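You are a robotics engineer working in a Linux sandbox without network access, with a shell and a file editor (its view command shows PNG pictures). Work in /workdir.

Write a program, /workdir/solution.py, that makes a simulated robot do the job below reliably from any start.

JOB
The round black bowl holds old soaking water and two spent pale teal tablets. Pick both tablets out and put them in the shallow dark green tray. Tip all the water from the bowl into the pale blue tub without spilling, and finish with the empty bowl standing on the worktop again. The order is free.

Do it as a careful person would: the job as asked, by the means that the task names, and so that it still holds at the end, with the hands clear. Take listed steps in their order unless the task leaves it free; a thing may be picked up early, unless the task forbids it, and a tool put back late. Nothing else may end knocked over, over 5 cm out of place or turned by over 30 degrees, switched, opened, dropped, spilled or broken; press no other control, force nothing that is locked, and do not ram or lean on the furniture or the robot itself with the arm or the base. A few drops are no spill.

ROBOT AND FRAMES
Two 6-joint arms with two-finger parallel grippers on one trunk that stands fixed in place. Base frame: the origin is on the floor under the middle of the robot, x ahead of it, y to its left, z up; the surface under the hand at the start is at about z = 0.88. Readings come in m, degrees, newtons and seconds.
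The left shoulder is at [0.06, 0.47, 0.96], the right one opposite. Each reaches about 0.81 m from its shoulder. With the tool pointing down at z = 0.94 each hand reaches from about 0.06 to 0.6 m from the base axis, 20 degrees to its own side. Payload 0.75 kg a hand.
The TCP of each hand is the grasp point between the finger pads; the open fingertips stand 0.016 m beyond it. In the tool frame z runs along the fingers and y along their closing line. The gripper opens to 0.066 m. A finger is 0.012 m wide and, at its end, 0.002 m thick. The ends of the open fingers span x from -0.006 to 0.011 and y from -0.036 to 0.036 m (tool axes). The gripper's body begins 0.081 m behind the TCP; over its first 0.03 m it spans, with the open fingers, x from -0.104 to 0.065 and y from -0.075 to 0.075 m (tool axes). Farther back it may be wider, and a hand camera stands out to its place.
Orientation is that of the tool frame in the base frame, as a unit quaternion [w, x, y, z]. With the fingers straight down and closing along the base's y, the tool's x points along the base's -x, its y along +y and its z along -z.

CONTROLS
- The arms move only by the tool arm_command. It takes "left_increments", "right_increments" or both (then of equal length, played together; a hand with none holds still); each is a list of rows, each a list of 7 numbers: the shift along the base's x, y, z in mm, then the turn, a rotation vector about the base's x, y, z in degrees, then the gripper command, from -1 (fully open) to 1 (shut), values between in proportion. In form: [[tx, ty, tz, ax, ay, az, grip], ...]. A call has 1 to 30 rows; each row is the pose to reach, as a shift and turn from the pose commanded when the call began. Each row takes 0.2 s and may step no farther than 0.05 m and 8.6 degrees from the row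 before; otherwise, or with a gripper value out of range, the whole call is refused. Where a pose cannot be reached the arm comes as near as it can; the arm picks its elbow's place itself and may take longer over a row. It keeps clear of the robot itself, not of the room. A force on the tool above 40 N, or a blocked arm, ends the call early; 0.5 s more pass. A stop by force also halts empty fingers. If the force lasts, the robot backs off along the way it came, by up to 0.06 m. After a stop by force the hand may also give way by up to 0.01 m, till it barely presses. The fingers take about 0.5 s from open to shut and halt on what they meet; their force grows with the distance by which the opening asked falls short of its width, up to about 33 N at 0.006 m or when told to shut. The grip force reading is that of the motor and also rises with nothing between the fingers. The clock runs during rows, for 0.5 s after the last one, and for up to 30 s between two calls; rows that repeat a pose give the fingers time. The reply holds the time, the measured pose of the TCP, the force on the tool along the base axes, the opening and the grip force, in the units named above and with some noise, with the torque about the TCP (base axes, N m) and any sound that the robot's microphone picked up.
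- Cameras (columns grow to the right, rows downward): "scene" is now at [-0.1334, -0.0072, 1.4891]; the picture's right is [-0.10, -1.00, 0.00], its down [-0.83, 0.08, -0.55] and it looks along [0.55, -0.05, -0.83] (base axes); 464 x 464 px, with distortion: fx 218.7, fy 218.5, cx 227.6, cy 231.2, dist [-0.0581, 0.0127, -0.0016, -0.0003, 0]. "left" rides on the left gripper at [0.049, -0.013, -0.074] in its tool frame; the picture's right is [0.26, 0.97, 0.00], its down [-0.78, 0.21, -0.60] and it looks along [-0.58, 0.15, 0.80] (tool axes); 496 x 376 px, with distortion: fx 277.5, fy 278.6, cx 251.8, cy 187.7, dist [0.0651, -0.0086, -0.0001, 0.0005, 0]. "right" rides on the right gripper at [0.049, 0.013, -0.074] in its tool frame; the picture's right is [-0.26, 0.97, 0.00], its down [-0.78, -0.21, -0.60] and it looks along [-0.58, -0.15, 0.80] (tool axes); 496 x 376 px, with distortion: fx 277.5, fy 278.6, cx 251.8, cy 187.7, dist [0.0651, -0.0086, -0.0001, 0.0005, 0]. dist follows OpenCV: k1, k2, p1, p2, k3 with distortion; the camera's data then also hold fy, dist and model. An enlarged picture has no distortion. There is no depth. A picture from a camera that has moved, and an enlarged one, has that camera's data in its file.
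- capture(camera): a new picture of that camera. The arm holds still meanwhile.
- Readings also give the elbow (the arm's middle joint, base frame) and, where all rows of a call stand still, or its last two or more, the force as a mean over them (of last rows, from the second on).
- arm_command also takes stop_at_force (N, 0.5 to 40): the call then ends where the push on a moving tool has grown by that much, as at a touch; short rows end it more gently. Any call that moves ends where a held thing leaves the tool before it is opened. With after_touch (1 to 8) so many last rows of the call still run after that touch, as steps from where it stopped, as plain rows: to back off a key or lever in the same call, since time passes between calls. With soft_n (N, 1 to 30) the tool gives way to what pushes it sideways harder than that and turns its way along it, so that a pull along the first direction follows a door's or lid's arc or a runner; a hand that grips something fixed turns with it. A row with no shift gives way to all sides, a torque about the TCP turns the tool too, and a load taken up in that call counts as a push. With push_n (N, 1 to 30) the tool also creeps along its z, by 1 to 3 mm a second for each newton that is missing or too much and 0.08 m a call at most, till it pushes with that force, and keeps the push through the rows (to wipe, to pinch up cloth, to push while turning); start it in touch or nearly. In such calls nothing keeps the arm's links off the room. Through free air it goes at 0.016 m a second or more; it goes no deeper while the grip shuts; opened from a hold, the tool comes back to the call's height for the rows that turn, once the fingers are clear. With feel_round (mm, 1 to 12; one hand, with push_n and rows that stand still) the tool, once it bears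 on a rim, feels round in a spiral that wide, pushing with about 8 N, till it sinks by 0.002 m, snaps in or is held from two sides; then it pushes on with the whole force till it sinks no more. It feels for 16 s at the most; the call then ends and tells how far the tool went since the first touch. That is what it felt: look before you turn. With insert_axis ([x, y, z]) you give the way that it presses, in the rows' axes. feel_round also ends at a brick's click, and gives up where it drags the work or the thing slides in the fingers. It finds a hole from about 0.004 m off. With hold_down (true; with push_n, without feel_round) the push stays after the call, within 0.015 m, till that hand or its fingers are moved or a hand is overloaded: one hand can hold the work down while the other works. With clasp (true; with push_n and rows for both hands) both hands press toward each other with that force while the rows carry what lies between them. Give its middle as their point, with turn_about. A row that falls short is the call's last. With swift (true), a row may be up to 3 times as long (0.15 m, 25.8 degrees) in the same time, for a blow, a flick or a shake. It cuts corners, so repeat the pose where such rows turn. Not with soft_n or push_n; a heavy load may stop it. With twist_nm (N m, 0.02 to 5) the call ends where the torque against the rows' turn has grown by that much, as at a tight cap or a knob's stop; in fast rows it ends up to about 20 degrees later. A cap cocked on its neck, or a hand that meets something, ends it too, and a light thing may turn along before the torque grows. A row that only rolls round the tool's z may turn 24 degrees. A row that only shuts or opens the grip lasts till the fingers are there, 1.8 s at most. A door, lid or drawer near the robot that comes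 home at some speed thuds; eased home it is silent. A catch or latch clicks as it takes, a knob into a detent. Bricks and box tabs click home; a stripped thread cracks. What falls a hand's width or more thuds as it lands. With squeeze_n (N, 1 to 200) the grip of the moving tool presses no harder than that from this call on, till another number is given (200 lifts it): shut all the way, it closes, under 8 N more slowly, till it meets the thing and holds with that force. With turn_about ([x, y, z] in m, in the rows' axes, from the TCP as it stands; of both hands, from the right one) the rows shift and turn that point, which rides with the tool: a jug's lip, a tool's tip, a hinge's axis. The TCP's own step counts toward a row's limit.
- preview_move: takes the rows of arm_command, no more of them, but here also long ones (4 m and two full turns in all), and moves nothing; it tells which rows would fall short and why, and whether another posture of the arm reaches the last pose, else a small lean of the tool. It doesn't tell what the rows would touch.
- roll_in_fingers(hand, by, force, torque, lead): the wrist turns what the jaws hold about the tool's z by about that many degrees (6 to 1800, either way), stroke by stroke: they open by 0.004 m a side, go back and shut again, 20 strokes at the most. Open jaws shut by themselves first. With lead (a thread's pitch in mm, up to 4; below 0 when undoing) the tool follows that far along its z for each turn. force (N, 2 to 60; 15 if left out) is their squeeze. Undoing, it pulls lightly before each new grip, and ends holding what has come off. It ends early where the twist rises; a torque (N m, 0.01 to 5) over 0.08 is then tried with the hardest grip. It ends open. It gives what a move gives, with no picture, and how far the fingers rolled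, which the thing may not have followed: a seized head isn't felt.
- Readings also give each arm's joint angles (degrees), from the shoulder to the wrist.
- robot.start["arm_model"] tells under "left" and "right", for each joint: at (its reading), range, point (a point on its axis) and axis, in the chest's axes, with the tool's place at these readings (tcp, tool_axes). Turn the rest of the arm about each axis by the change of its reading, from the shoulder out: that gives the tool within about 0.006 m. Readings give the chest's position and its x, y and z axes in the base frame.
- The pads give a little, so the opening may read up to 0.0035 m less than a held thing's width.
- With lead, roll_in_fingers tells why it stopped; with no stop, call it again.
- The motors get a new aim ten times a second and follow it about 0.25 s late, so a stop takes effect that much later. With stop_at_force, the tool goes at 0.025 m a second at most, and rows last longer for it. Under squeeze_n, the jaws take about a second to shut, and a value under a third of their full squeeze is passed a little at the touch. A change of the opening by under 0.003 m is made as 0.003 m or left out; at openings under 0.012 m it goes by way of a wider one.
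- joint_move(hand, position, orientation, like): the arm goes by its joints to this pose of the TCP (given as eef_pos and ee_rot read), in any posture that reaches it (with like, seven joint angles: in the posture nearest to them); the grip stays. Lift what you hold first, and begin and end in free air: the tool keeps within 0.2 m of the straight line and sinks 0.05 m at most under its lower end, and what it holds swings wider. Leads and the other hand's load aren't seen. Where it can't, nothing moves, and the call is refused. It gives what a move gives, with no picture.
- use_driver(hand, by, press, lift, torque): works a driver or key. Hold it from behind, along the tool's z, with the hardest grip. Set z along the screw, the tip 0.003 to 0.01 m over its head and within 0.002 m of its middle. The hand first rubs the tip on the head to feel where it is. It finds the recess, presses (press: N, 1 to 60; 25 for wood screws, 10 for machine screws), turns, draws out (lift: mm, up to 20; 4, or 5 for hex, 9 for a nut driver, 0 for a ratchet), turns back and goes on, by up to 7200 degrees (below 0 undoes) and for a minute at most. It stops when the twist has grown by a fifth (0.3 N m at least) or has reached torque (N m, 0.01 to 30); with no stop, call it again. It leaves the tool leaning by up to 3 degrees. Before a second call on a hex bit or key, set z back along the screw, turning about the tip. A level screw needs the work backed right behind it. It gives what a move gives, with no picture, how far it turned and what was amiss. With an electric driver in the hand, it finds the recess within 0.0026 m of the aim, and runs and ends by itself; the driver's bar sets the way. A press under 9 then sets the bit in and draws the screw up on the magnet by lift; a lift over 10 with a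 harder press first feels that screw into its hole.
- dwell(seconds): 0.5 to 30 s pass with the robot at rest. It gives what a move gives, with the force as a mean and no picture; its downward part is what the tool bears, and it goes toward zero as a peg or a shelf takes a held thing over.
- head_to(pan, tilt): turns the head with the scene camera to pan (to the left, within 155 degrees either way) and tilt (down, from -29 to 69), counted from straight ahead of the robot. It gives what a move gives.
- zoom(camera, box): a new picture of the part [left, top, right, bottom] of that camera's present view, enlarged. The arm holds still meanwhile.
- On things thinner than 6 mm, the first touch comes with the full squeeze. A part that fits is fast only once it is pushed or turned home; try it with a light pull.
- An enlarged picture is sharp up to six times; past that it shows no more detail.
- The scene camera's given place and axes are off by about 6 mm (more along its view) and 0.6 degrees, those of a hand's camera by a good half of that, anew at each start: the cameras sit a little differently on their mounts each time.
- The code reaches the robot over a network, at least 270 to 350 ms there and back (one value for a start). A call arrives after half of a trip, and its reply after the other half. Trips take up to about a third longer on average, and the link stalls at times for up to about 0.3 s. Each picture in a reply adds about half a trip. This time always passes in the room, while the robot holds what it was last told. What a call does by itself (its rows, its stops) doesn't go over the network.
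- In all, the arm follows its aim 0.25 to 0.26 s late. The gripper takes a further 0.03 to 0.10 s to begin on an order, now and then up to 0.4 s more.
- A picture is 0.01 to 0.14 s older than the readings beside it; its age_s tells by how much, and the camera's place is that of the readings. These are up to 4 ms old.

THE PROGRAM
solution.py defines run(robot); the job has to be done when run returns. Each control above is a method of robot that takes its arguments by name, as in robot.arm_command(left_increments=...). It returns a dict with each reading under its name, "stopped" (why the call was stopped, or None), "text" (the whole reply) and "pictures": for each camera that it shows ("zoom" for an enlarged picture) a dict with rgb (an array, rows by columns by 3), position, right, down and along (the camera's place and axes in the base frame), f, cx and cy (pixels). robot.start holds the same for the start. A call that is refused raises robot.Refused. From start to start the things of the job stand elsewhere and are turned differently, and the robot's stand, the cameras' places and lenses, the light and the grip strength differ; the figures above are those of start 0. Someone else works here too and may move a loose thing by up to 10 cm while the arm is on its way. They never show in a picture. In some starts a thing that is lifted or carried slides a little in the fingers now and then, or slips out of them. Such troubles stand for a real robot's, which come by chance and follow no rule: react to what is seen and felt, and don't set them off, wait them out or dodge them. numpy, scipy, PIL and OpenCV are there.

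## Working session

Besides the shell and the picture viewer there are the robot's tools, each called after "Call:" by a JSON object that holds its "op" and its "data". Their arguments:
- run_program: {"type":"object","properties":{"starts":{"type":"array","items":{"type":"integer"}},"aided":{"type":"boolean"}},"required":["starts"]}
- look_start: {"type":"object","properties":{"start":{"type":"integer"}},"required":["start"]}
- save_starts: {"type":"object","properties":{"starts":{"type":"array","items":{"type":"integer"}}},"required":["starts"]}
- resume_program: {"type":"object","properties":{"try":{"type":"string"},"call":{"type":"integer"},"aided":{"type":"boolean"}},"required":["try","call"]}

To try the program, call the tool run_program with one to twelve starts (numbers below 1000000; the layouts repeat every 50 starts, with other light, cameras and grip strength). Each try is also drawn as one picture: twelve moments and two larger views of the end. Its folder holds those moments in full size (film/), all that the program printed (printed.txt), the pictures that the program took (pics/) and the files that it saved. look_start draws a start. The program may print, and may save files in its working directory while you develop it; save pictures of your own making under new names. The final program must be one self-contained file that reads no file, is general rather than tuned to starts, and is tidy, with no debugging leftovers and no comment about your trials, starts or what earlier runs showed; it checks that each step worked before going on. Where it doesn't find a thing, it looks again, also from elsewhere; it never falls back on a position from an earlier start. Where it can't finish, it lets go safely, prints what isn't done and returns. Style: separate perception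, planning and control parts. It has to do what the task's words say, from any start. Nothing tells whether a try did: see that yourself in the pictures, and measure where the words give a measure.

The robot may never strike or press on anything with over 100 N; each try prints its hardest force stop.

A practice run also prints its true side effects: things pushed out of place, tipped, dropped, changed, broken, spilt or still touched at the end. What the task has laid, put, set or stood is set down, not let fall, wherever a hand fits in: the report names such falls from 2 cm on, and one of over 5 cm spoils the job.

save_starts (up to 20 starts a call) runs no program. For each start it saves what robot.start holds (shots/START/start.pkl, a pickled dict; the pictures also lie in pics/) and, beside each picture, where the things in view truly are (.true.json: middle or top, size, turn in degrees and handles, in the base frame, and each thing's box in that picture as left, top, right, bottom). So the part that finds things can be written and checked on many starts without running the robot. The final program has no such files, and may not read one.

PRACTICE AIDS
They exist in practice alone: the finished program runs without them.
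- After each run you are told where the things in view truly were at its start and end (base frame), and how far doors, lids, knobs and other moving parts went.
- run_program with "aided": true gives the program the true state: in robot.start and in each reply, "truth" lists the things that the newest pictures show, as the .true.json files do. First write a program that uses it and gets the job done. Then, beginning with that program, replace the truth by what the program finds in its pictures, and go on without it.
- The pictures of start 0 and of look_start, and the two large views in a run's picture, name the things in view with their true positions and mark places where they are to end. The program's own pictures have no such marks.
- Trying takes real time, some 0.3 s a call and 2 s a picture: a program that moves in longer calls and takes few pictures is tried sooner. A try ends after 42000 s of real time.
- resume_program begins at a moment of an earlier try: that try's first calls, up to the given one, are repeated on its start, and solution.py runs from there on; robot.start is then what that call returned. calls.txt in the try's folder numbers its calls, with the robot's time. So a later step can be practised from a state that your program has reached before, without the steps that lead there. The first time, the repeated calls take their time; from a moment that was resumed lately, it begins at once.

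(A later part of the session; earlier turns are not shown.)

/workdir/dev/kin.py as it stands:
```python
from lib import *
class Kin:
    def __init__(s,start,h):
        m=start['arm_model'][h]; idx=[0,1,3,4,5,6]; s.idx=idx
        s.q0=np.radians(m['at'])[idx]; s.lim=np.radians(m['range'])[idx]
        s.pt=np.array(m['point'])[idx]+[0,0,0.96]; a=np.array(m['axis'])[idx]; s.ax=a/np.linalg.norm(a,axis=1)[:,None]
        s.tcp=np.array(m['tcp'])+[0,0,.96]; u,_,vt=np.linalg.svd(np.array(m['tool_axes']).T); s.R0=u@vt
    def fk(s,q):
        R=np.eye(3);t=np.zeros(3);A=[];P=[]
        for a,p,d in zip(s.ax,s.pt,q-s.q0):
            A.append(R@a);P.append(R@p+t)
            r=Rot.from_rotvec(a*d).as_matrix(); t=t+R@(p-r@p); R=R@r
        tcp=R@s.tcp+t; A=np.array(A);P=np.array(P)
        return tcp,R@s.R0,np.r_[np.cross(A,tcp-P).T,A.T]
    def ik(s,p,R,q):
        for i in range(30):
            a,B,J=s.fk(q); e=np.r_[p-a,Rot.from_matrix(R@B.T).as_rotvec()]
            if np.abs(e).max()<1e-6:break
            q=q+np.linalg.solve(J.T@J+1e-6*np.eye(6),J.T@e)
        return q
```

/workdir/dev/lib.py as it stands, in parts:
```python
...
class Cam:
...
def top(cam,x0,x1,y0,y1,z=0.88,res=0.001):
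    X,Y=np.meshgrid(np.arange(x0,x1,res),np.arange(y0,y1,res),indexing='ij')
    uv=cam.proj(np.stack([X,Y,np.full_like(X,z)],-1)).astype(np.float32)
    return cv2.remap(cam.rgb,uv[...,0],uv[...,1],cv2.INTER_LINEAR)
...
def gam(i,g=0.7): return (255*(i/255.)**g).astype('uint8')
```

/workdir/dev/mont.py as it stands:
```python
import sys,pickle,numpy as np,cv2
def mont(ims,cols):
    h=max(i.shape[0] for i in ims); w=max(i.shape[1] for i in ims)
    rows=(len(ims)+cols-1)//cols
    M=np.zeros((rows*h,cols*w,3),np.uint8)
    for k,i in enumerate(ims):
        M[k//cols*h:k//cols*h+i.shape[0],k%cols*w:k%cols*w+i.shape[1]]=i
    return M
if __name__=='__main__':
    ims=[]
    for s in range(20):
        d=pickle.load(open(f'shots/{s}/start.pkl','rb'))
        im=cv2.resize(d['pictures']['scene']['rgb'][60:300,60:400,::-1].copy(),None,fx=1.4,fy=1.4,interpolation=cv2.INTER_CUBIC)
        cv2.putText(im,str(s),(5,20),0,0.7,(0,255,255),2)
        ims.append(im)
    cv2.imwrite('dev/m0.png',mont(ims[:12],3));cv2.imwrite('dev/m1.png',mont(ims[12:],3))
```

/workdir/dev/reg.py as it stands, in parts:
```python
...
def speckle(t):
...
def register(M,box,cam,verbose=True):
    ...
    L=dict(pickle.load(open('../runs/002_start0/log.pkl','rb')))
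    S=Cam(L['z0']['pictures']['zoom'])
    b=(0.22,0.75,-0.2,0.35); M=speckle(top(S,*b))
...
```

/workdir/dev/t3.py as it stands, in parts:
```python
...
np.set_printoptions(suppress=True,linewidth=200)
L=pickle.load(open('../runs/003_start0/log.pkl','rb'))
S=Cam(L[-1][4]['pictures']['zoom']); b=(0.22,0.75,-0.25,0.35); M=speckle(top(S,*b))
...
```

View /workdir/dev/v.png

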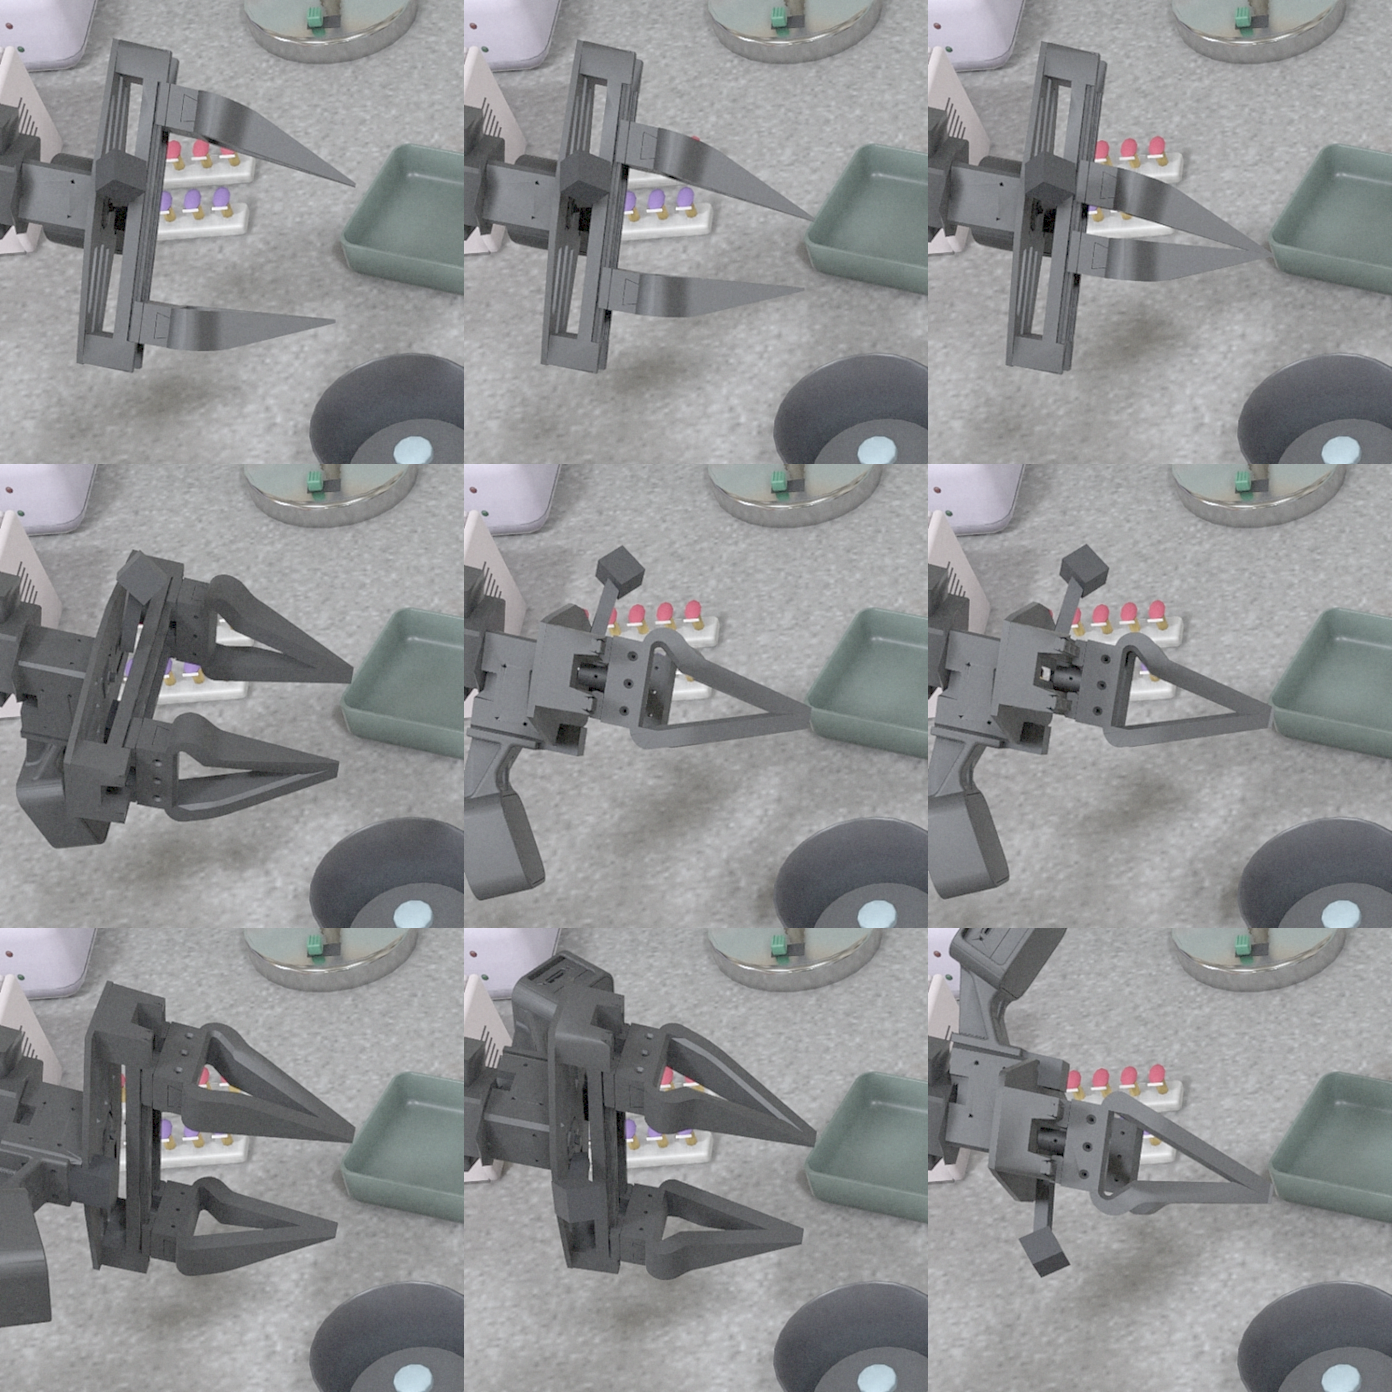

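View /workdir/dev/v2.png

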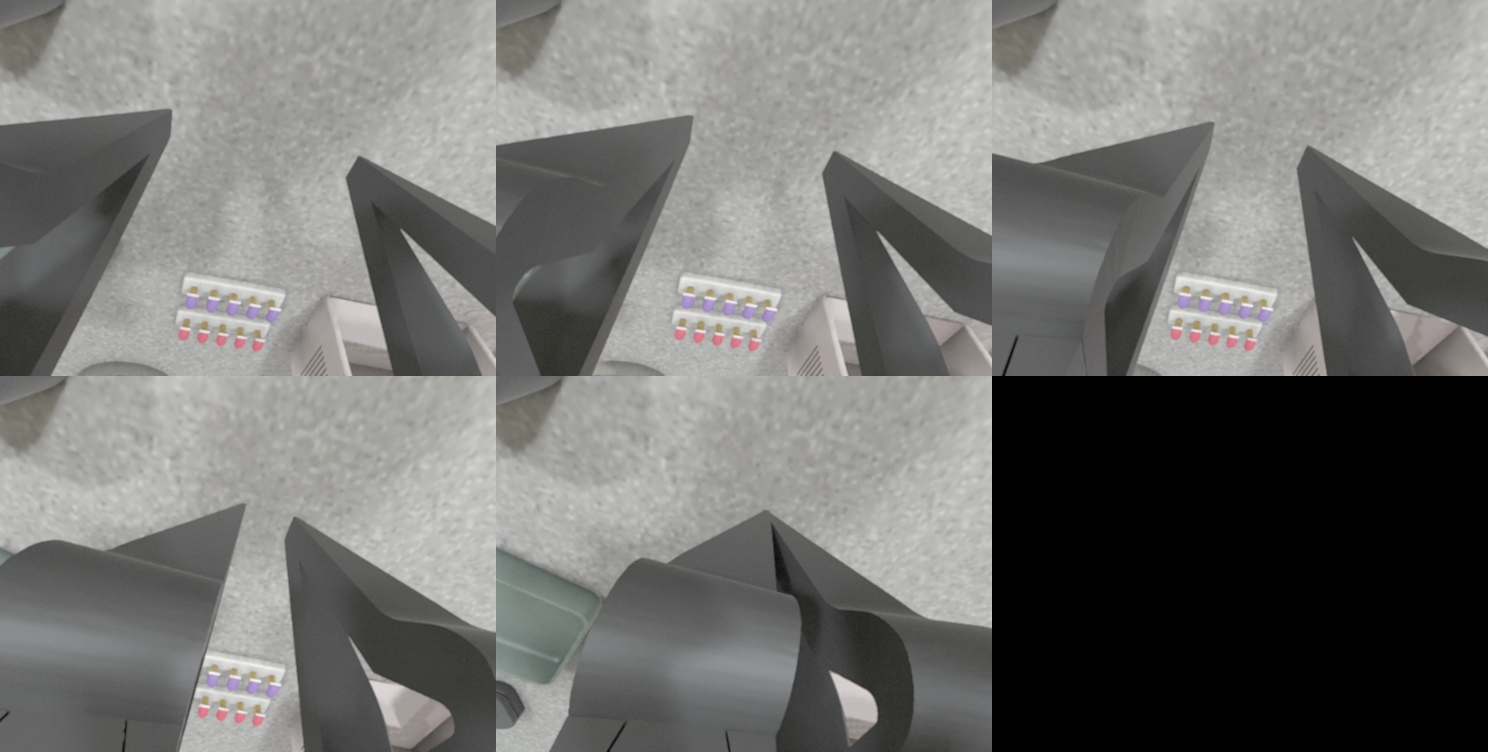

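```bash
cd /workdir/dev
cat > t5.py <<'E'
from kin import *
from reg import *
L=pickle.load(open('../runs/003_start0/log.pkl','rb'))
S=Cam(L[-1][4]['pictures']['zoom']); b=(0.22,0.75,-0.25,0.35); M=speckle(top(S,*b))
Ts=[register(M,b,Cam(r['pictures']['left']),False) for tag,h,p,R,r in L if tag=='rc']
pickle.dump((S,Ts),open('regs003.pkl','wb'))
ims=[]
for k,T in enumerate(Ts+[S]):
    im=gam(top(T,.333-.07,.333+.07,.104-.07,.104+.07,z=.94,res=0.0006)[...,::-1],.6).copy()
    cv2.putText(im,str(k),(5,20),0,.6,(0,255,255));ims.append(im)
cv2.imwrite('v.png',mont(ims,6))
E
python t5.py
```

```text
(no output)
```

View /workdir/dev/v.png

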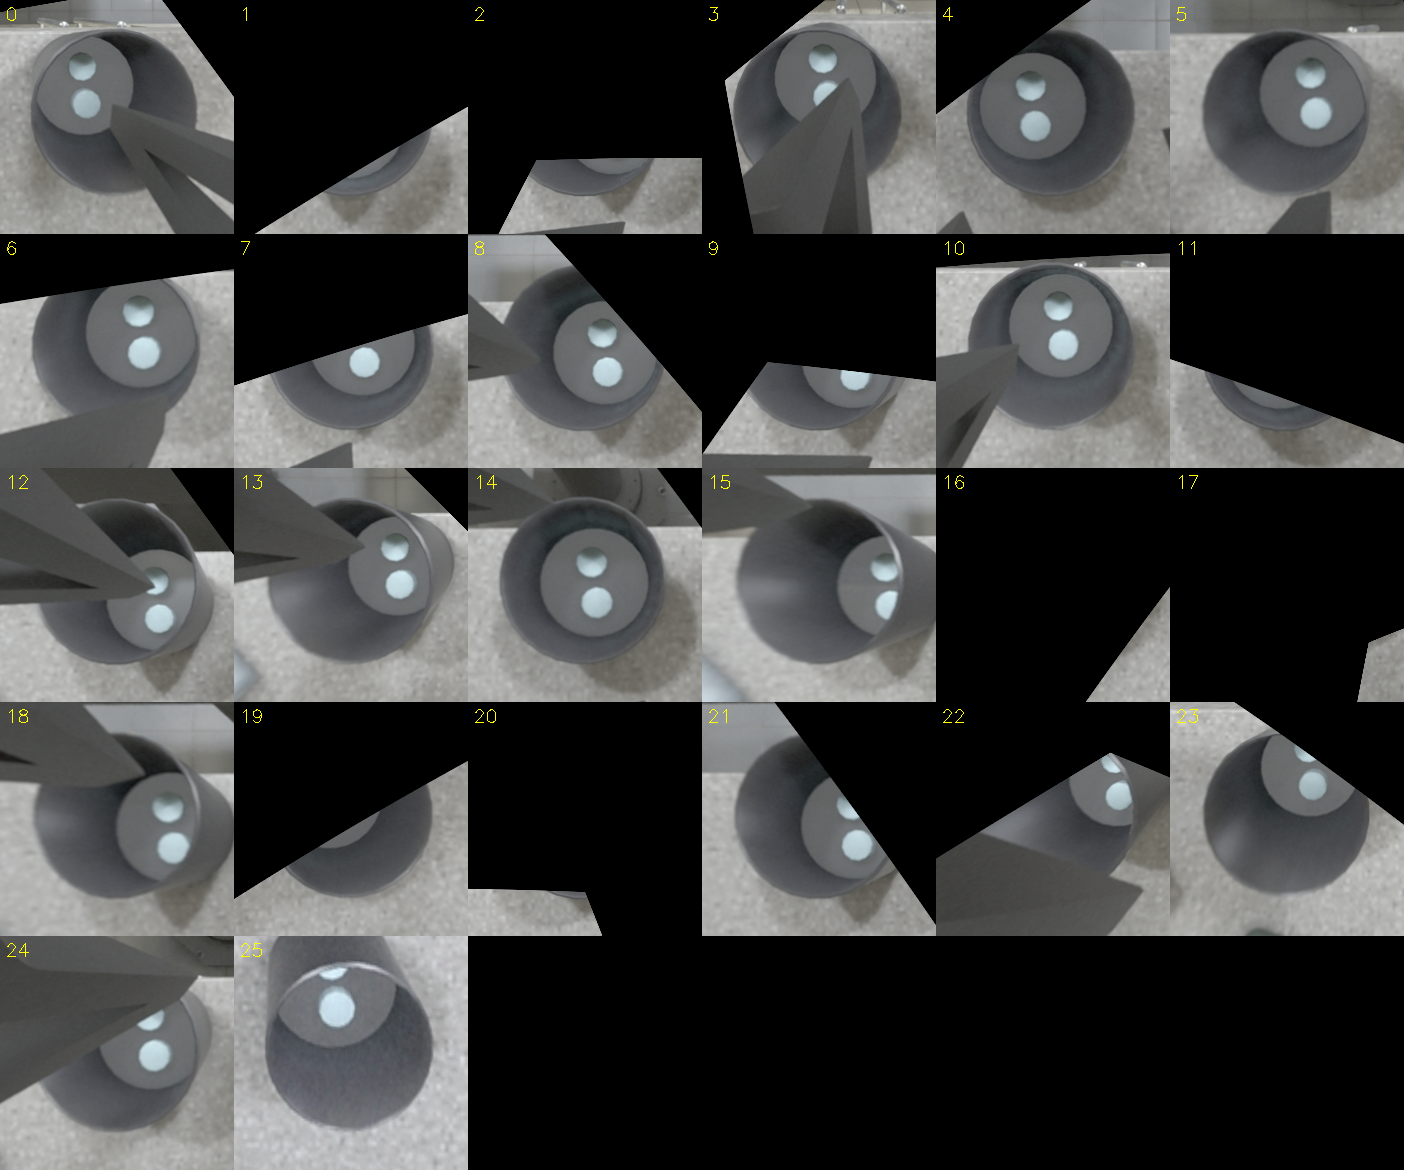

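```bash
cd /workdir/dev && cat > t6.py <<'E'
from lib import *
np.set_printoptions(suppress=True,linewidth=200,precision=2)
def truth(s):
    T={}
    for c in ['scene','left','right']:
        for t in json.load(open(f'../shots/{s}/pics/000_{c}.true.json'))['things']: T[t['name']]=t
    return T
ims=[]
for s in range(20):
    d=pickle.load(open(f'../shots/{s}/start.pkl','rb')); c=Cam(d['pictures']['scene']); T=truth(s)
    t=top(c,.3,.5,-.3,.3,res=.004).reshape(-1,3); ref=np.median(t,0); out=[]
    for n,z in [('tint bowl',.93),('spent battery tray',.895),('detergent tablet tub',.895)]:
        x,y,_=T[n]['centre']; m=np.median(top(c,x-.03,x+.03,y-.03,y+.03,z=z,res=.003).reshape(-1,3),0); l=np.log(m/ref)
        out.append(np.array([l.mean(),l[1]-l[0],l[2]-l[1]]))
    h=d['pictures']['left']
    print(s,c.p,c.K[0,0],ref,*out,h['f'],h['cx'],h['cy'])
    ims.append(cv2.resize(gam(h['rgb'][...,::-1]),None,fx=.72,fy=.72,interpolation=cv2.INTER_AREA))
cv2.imwrite('v.png',mont(ims,4))
E
python t6.py
```

```text
0 [-0.13 -0.01  1.49] 218.7 [134. 135. 137.] [-1.1   0.04  0.07] [-0.46  0.18 -0.05] [0.33 0.1  0.08] 277.5 251.8 187.7
1 [-0.13 -0.01  1.5 ] 255.3 [139. 133. 127.] [-0.82  0.03  0.05] [-0.43  0.17 -0.04] [0.47 0.11 0.1 ] 277.5 251.8 187.7
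2 [-0.12  0.01  1.51] 215.3 [169. 153. 143.] [-0.99  0.03  0.04] [-0.55  0.15 -0.06] [0.4  0.08 0.07] 277.5 251.8 187.7
3 [-0.14 -0.    1.49] 230.0 [119. 116. 118.] [-0.75  0.05  0.06] [-0.42  0.17 -0.04] [0.48 0.1  0.09] 277.5 251.8 187.7
4 [-0.13 -0.01  1.49] 192.9 [133. 135. 145.] [-0.9   0.    0.06] [-0.5   0.19 -0.04] [0.42 0.09 0.09] 277.5 251.8 187.7
5 [-0.12  0.01  1.51] 210.1 [131. 131. 136.] [-0.84  0.04  0.06] [-0.58  0.15 -0.04] [0.41 0.09 0.07] 277.5 251.8 187.7
6 [-0.12 -0.01  1.51] 231.8 [119. 112. 108.] [-0.68  0.05  0.06] [-0.26  0.19 -0.04] [0.54 0.11 0.1 ] 277.5 251.8 187.7
7 [-0.13  0.    1.5 ] 250.5 [141. 147. 153.] [-1.04  0.02  0.09] [-0.43  0.17 -0.05] [0.44 0.1  0.05] 277.5 251.8 187.7
8 [-0.13  0.02  1.49] 192.8 [130. 130. 130.] [-0.89  0.04  0.06] [-0.46  0.16 -0.05] [0.41 0.1  0.09] 277.5 251.8 187.7
9 [-0.13 -0.01  1.5 ] 194.8 [117. 111. 111.] [-0.94  0.03  0.07] [-0.95  0.12 -0.09] [0.53 0.11 0.09] 277.5 251.8 187.7
10 [-0.13 -0.01  1.5 ] 200.4 [144. 142. 142.] [-1.03 -0.01  0.04] [-0.48  0.17 -0.05] [0.4  0.1  0.08] 277.5 251.8 187.7
11 [-0.12 -0.01  1.51] 253.0 [115. 116. 122.] [-0.92  0.02  0.06] [-0.65  0.16 -0.05] [0.44 0.1  0.08] 277.5 251.8 187.7
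12 [-0.13 -0.01  1.49] 227.7 [130. 130. 138.] [-0.86  0.06  0.04] [-0.54  0.16 -0.05] [0.46 0.1  0.07] 277.5 251.8 187.7
13 [-0.13 -0.02  1.49] 229.7 [130. 126. 126.] [-0.93  0.01  0.07] [-0.55  0.15 -0.05] [0.28 0.09 0.08] 277.5 251.8 187.7
14 [-0.13 -0.01  1.49] 215.0 [137. 138. 137.] [-0.83  0.04  0.04] [-0.45  0.17 -0.04] [0.47 0.1  0.08] 277.5 251.8 187.7
15 [-0.13  0.01  1.5 ] 249.2 [100.  96.  88.] [-1.07  0.01  0.1 ] [-0.46  0.19 -0.06] [0.62 0.12 0.12] 277.5 251.8 187.7
16 [-0.13  0.    1.49] 237.7 [143. 132. 129.] [-0.83  0.03  0.06] [-0.51  0.17 -0.05] [0.43 0.1  0.08] 277.5 251.8 187.7
17 [-0.13 -0.01  1.5 ] 256.0 [147. 142. 137.] [-0.8   0.04  0.06] [-0.54  0.17 -0.05] [0.47 0.11 0.1 ] 277.5 251.8 187.7
18 [-0.13 -0.    1.49] 263.5 [158. 158. 168.] [-0.79  0.03  0.07] [-0.39  0.17 -0.04] [ 0.42  0.07 -0.04] 277.5 251.8 187.7
19 [-0.13  0.    1.49] 252.5 [137. 130. 123.] [-1.    0.04  0.07] [-0.46  0.18 -0.05] [0.5  0.11 0.11] 277.5 251.8 187.7
```

View /workdir/dev/v.png

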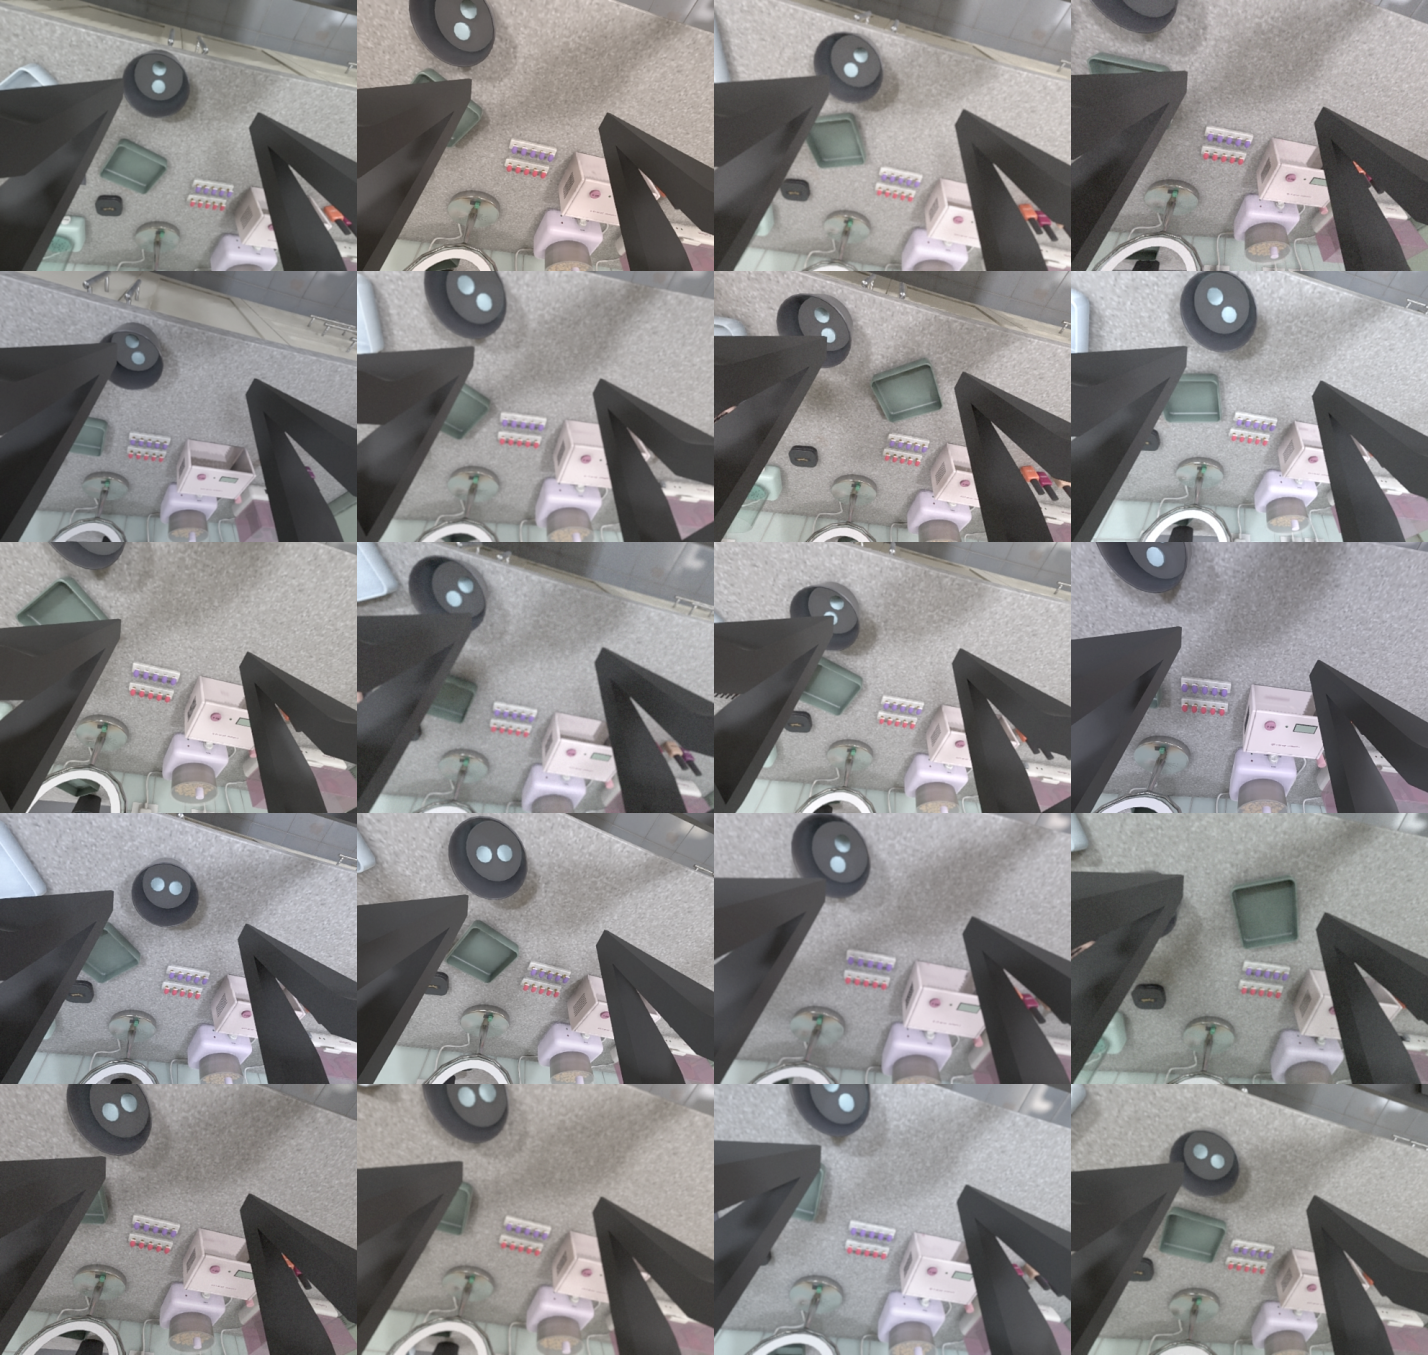

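```bash
cd /workdir
cat > solution.py <<'E'
import numpy as np, pickle
from scipy.spatial.transform import Rotation as Rot
LOG={}
def qR(q): return Rot.from_quat([q[1],q[2],q[3],q[0]]).as_matrix()
DOWN=np.diag([-1.,1,-1])
def rv(v): return Rot.from_rotvec(np.radians(v)).as_matrix()
class Arm:
    def __init__(s,robot,h):
        s.r=robot;s.h=h;s.p=np.array(robot.start[h+'_eef_pos']);s.R=qR(robot.start[h+'_ee_rot']);s.g=-1
    def go(s,p,R=None,g=None,step=0.04,hold=1):
        R=s.R if R is None else R; s.g=s.g if g is None else g
        d=np.array(p)-s.p; w=Rot.from_matrix(R@s.R.T).as_rotvec(degrees=True)
        n=int(max(1,np.ceil(np.linalg.norm(d)/step),np.ceil(np.linalg.norm(w)/7)))
        rows=[[*(d*1000*k/n),*(w*k/n),s.g] for k in range(1,n+1)]; rows+=[rows[-1]]*hold
        r=s.r.arm_command(**{s.h+'_increments':rows})
        s.p=np.array(p,float);s.R=R
        return r
def zoom_at(robot,c,P,half):
    v=np.array(P)-c['position']; z=v@c['along']; u=c['f']*(v@c['right'])/z+c['cx']; w=c['f']*(v@c['down'])/z+c['cy']; half*=c['f']
    return robot.zoom(camera='scene',box=[int(u-half),int(w-half),int(u+half),int(w+half)])['pictures']['zoom']
def run(robot):
    s=robot.start; T={t['name']:t for t in s['truth']}; LOG['start']=s
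    A={h:Arm(robot,h) for h in ['left','right']}
    A['left'].go([.3,.47,1.16],DOWN); A['right'].go([.3,-.47,1.16],DOWN)
    robot.head_to(pan=0,tilt=47)
    r=robot.capture(camera='scene'); c=LOG['wide']=r['pictures']['scene']; LOG['truth']=list(r['truth'])
    LOG['all']=zoom_at(robot,c,[.42,0,.88],.45)
    LOG['tiles']=[zoom_at(robot,c,[.42,y,.88],.27) for y in (.17,-.17)]
    b=np.array(T['tint bowl']['centre']); LOG['hand']=[]
    for h,sg in [('left',1),('right',-1)]:
        a=A[h]
        m=a.go([.33,.22*sg,1.06],DOWN); r=robot.capture(camera=h); LOG['hand'].append((h,m,r['pictures'][h],r['truth']))
        d=b[:2]-[.06,.47*sg]; az=np.degrees(np.arctan2(d[1],d[0]))
        R=rv([0,0,az])@DOWN@rv([0,-15,0]) if sg<0 else rv([0,0,az+70])@DOWN@rv([0,15,0])
        los=R@np.array([-.35,.14*sg,.93]); p=b+[0,0,.03]-los*.19-R@[.049,-.013*sg,-.074]
        m=a.go(p,R); r=robot.capture(camera=h); LOG['hand'].append((h,m,r['pictures'][h],r['truth']))
        a.go([.3,.47*sg,1.16],DOWN)
    pickle.dump(LOG,open('log.pkl','wb'))
E
```

```text
(no output)
```

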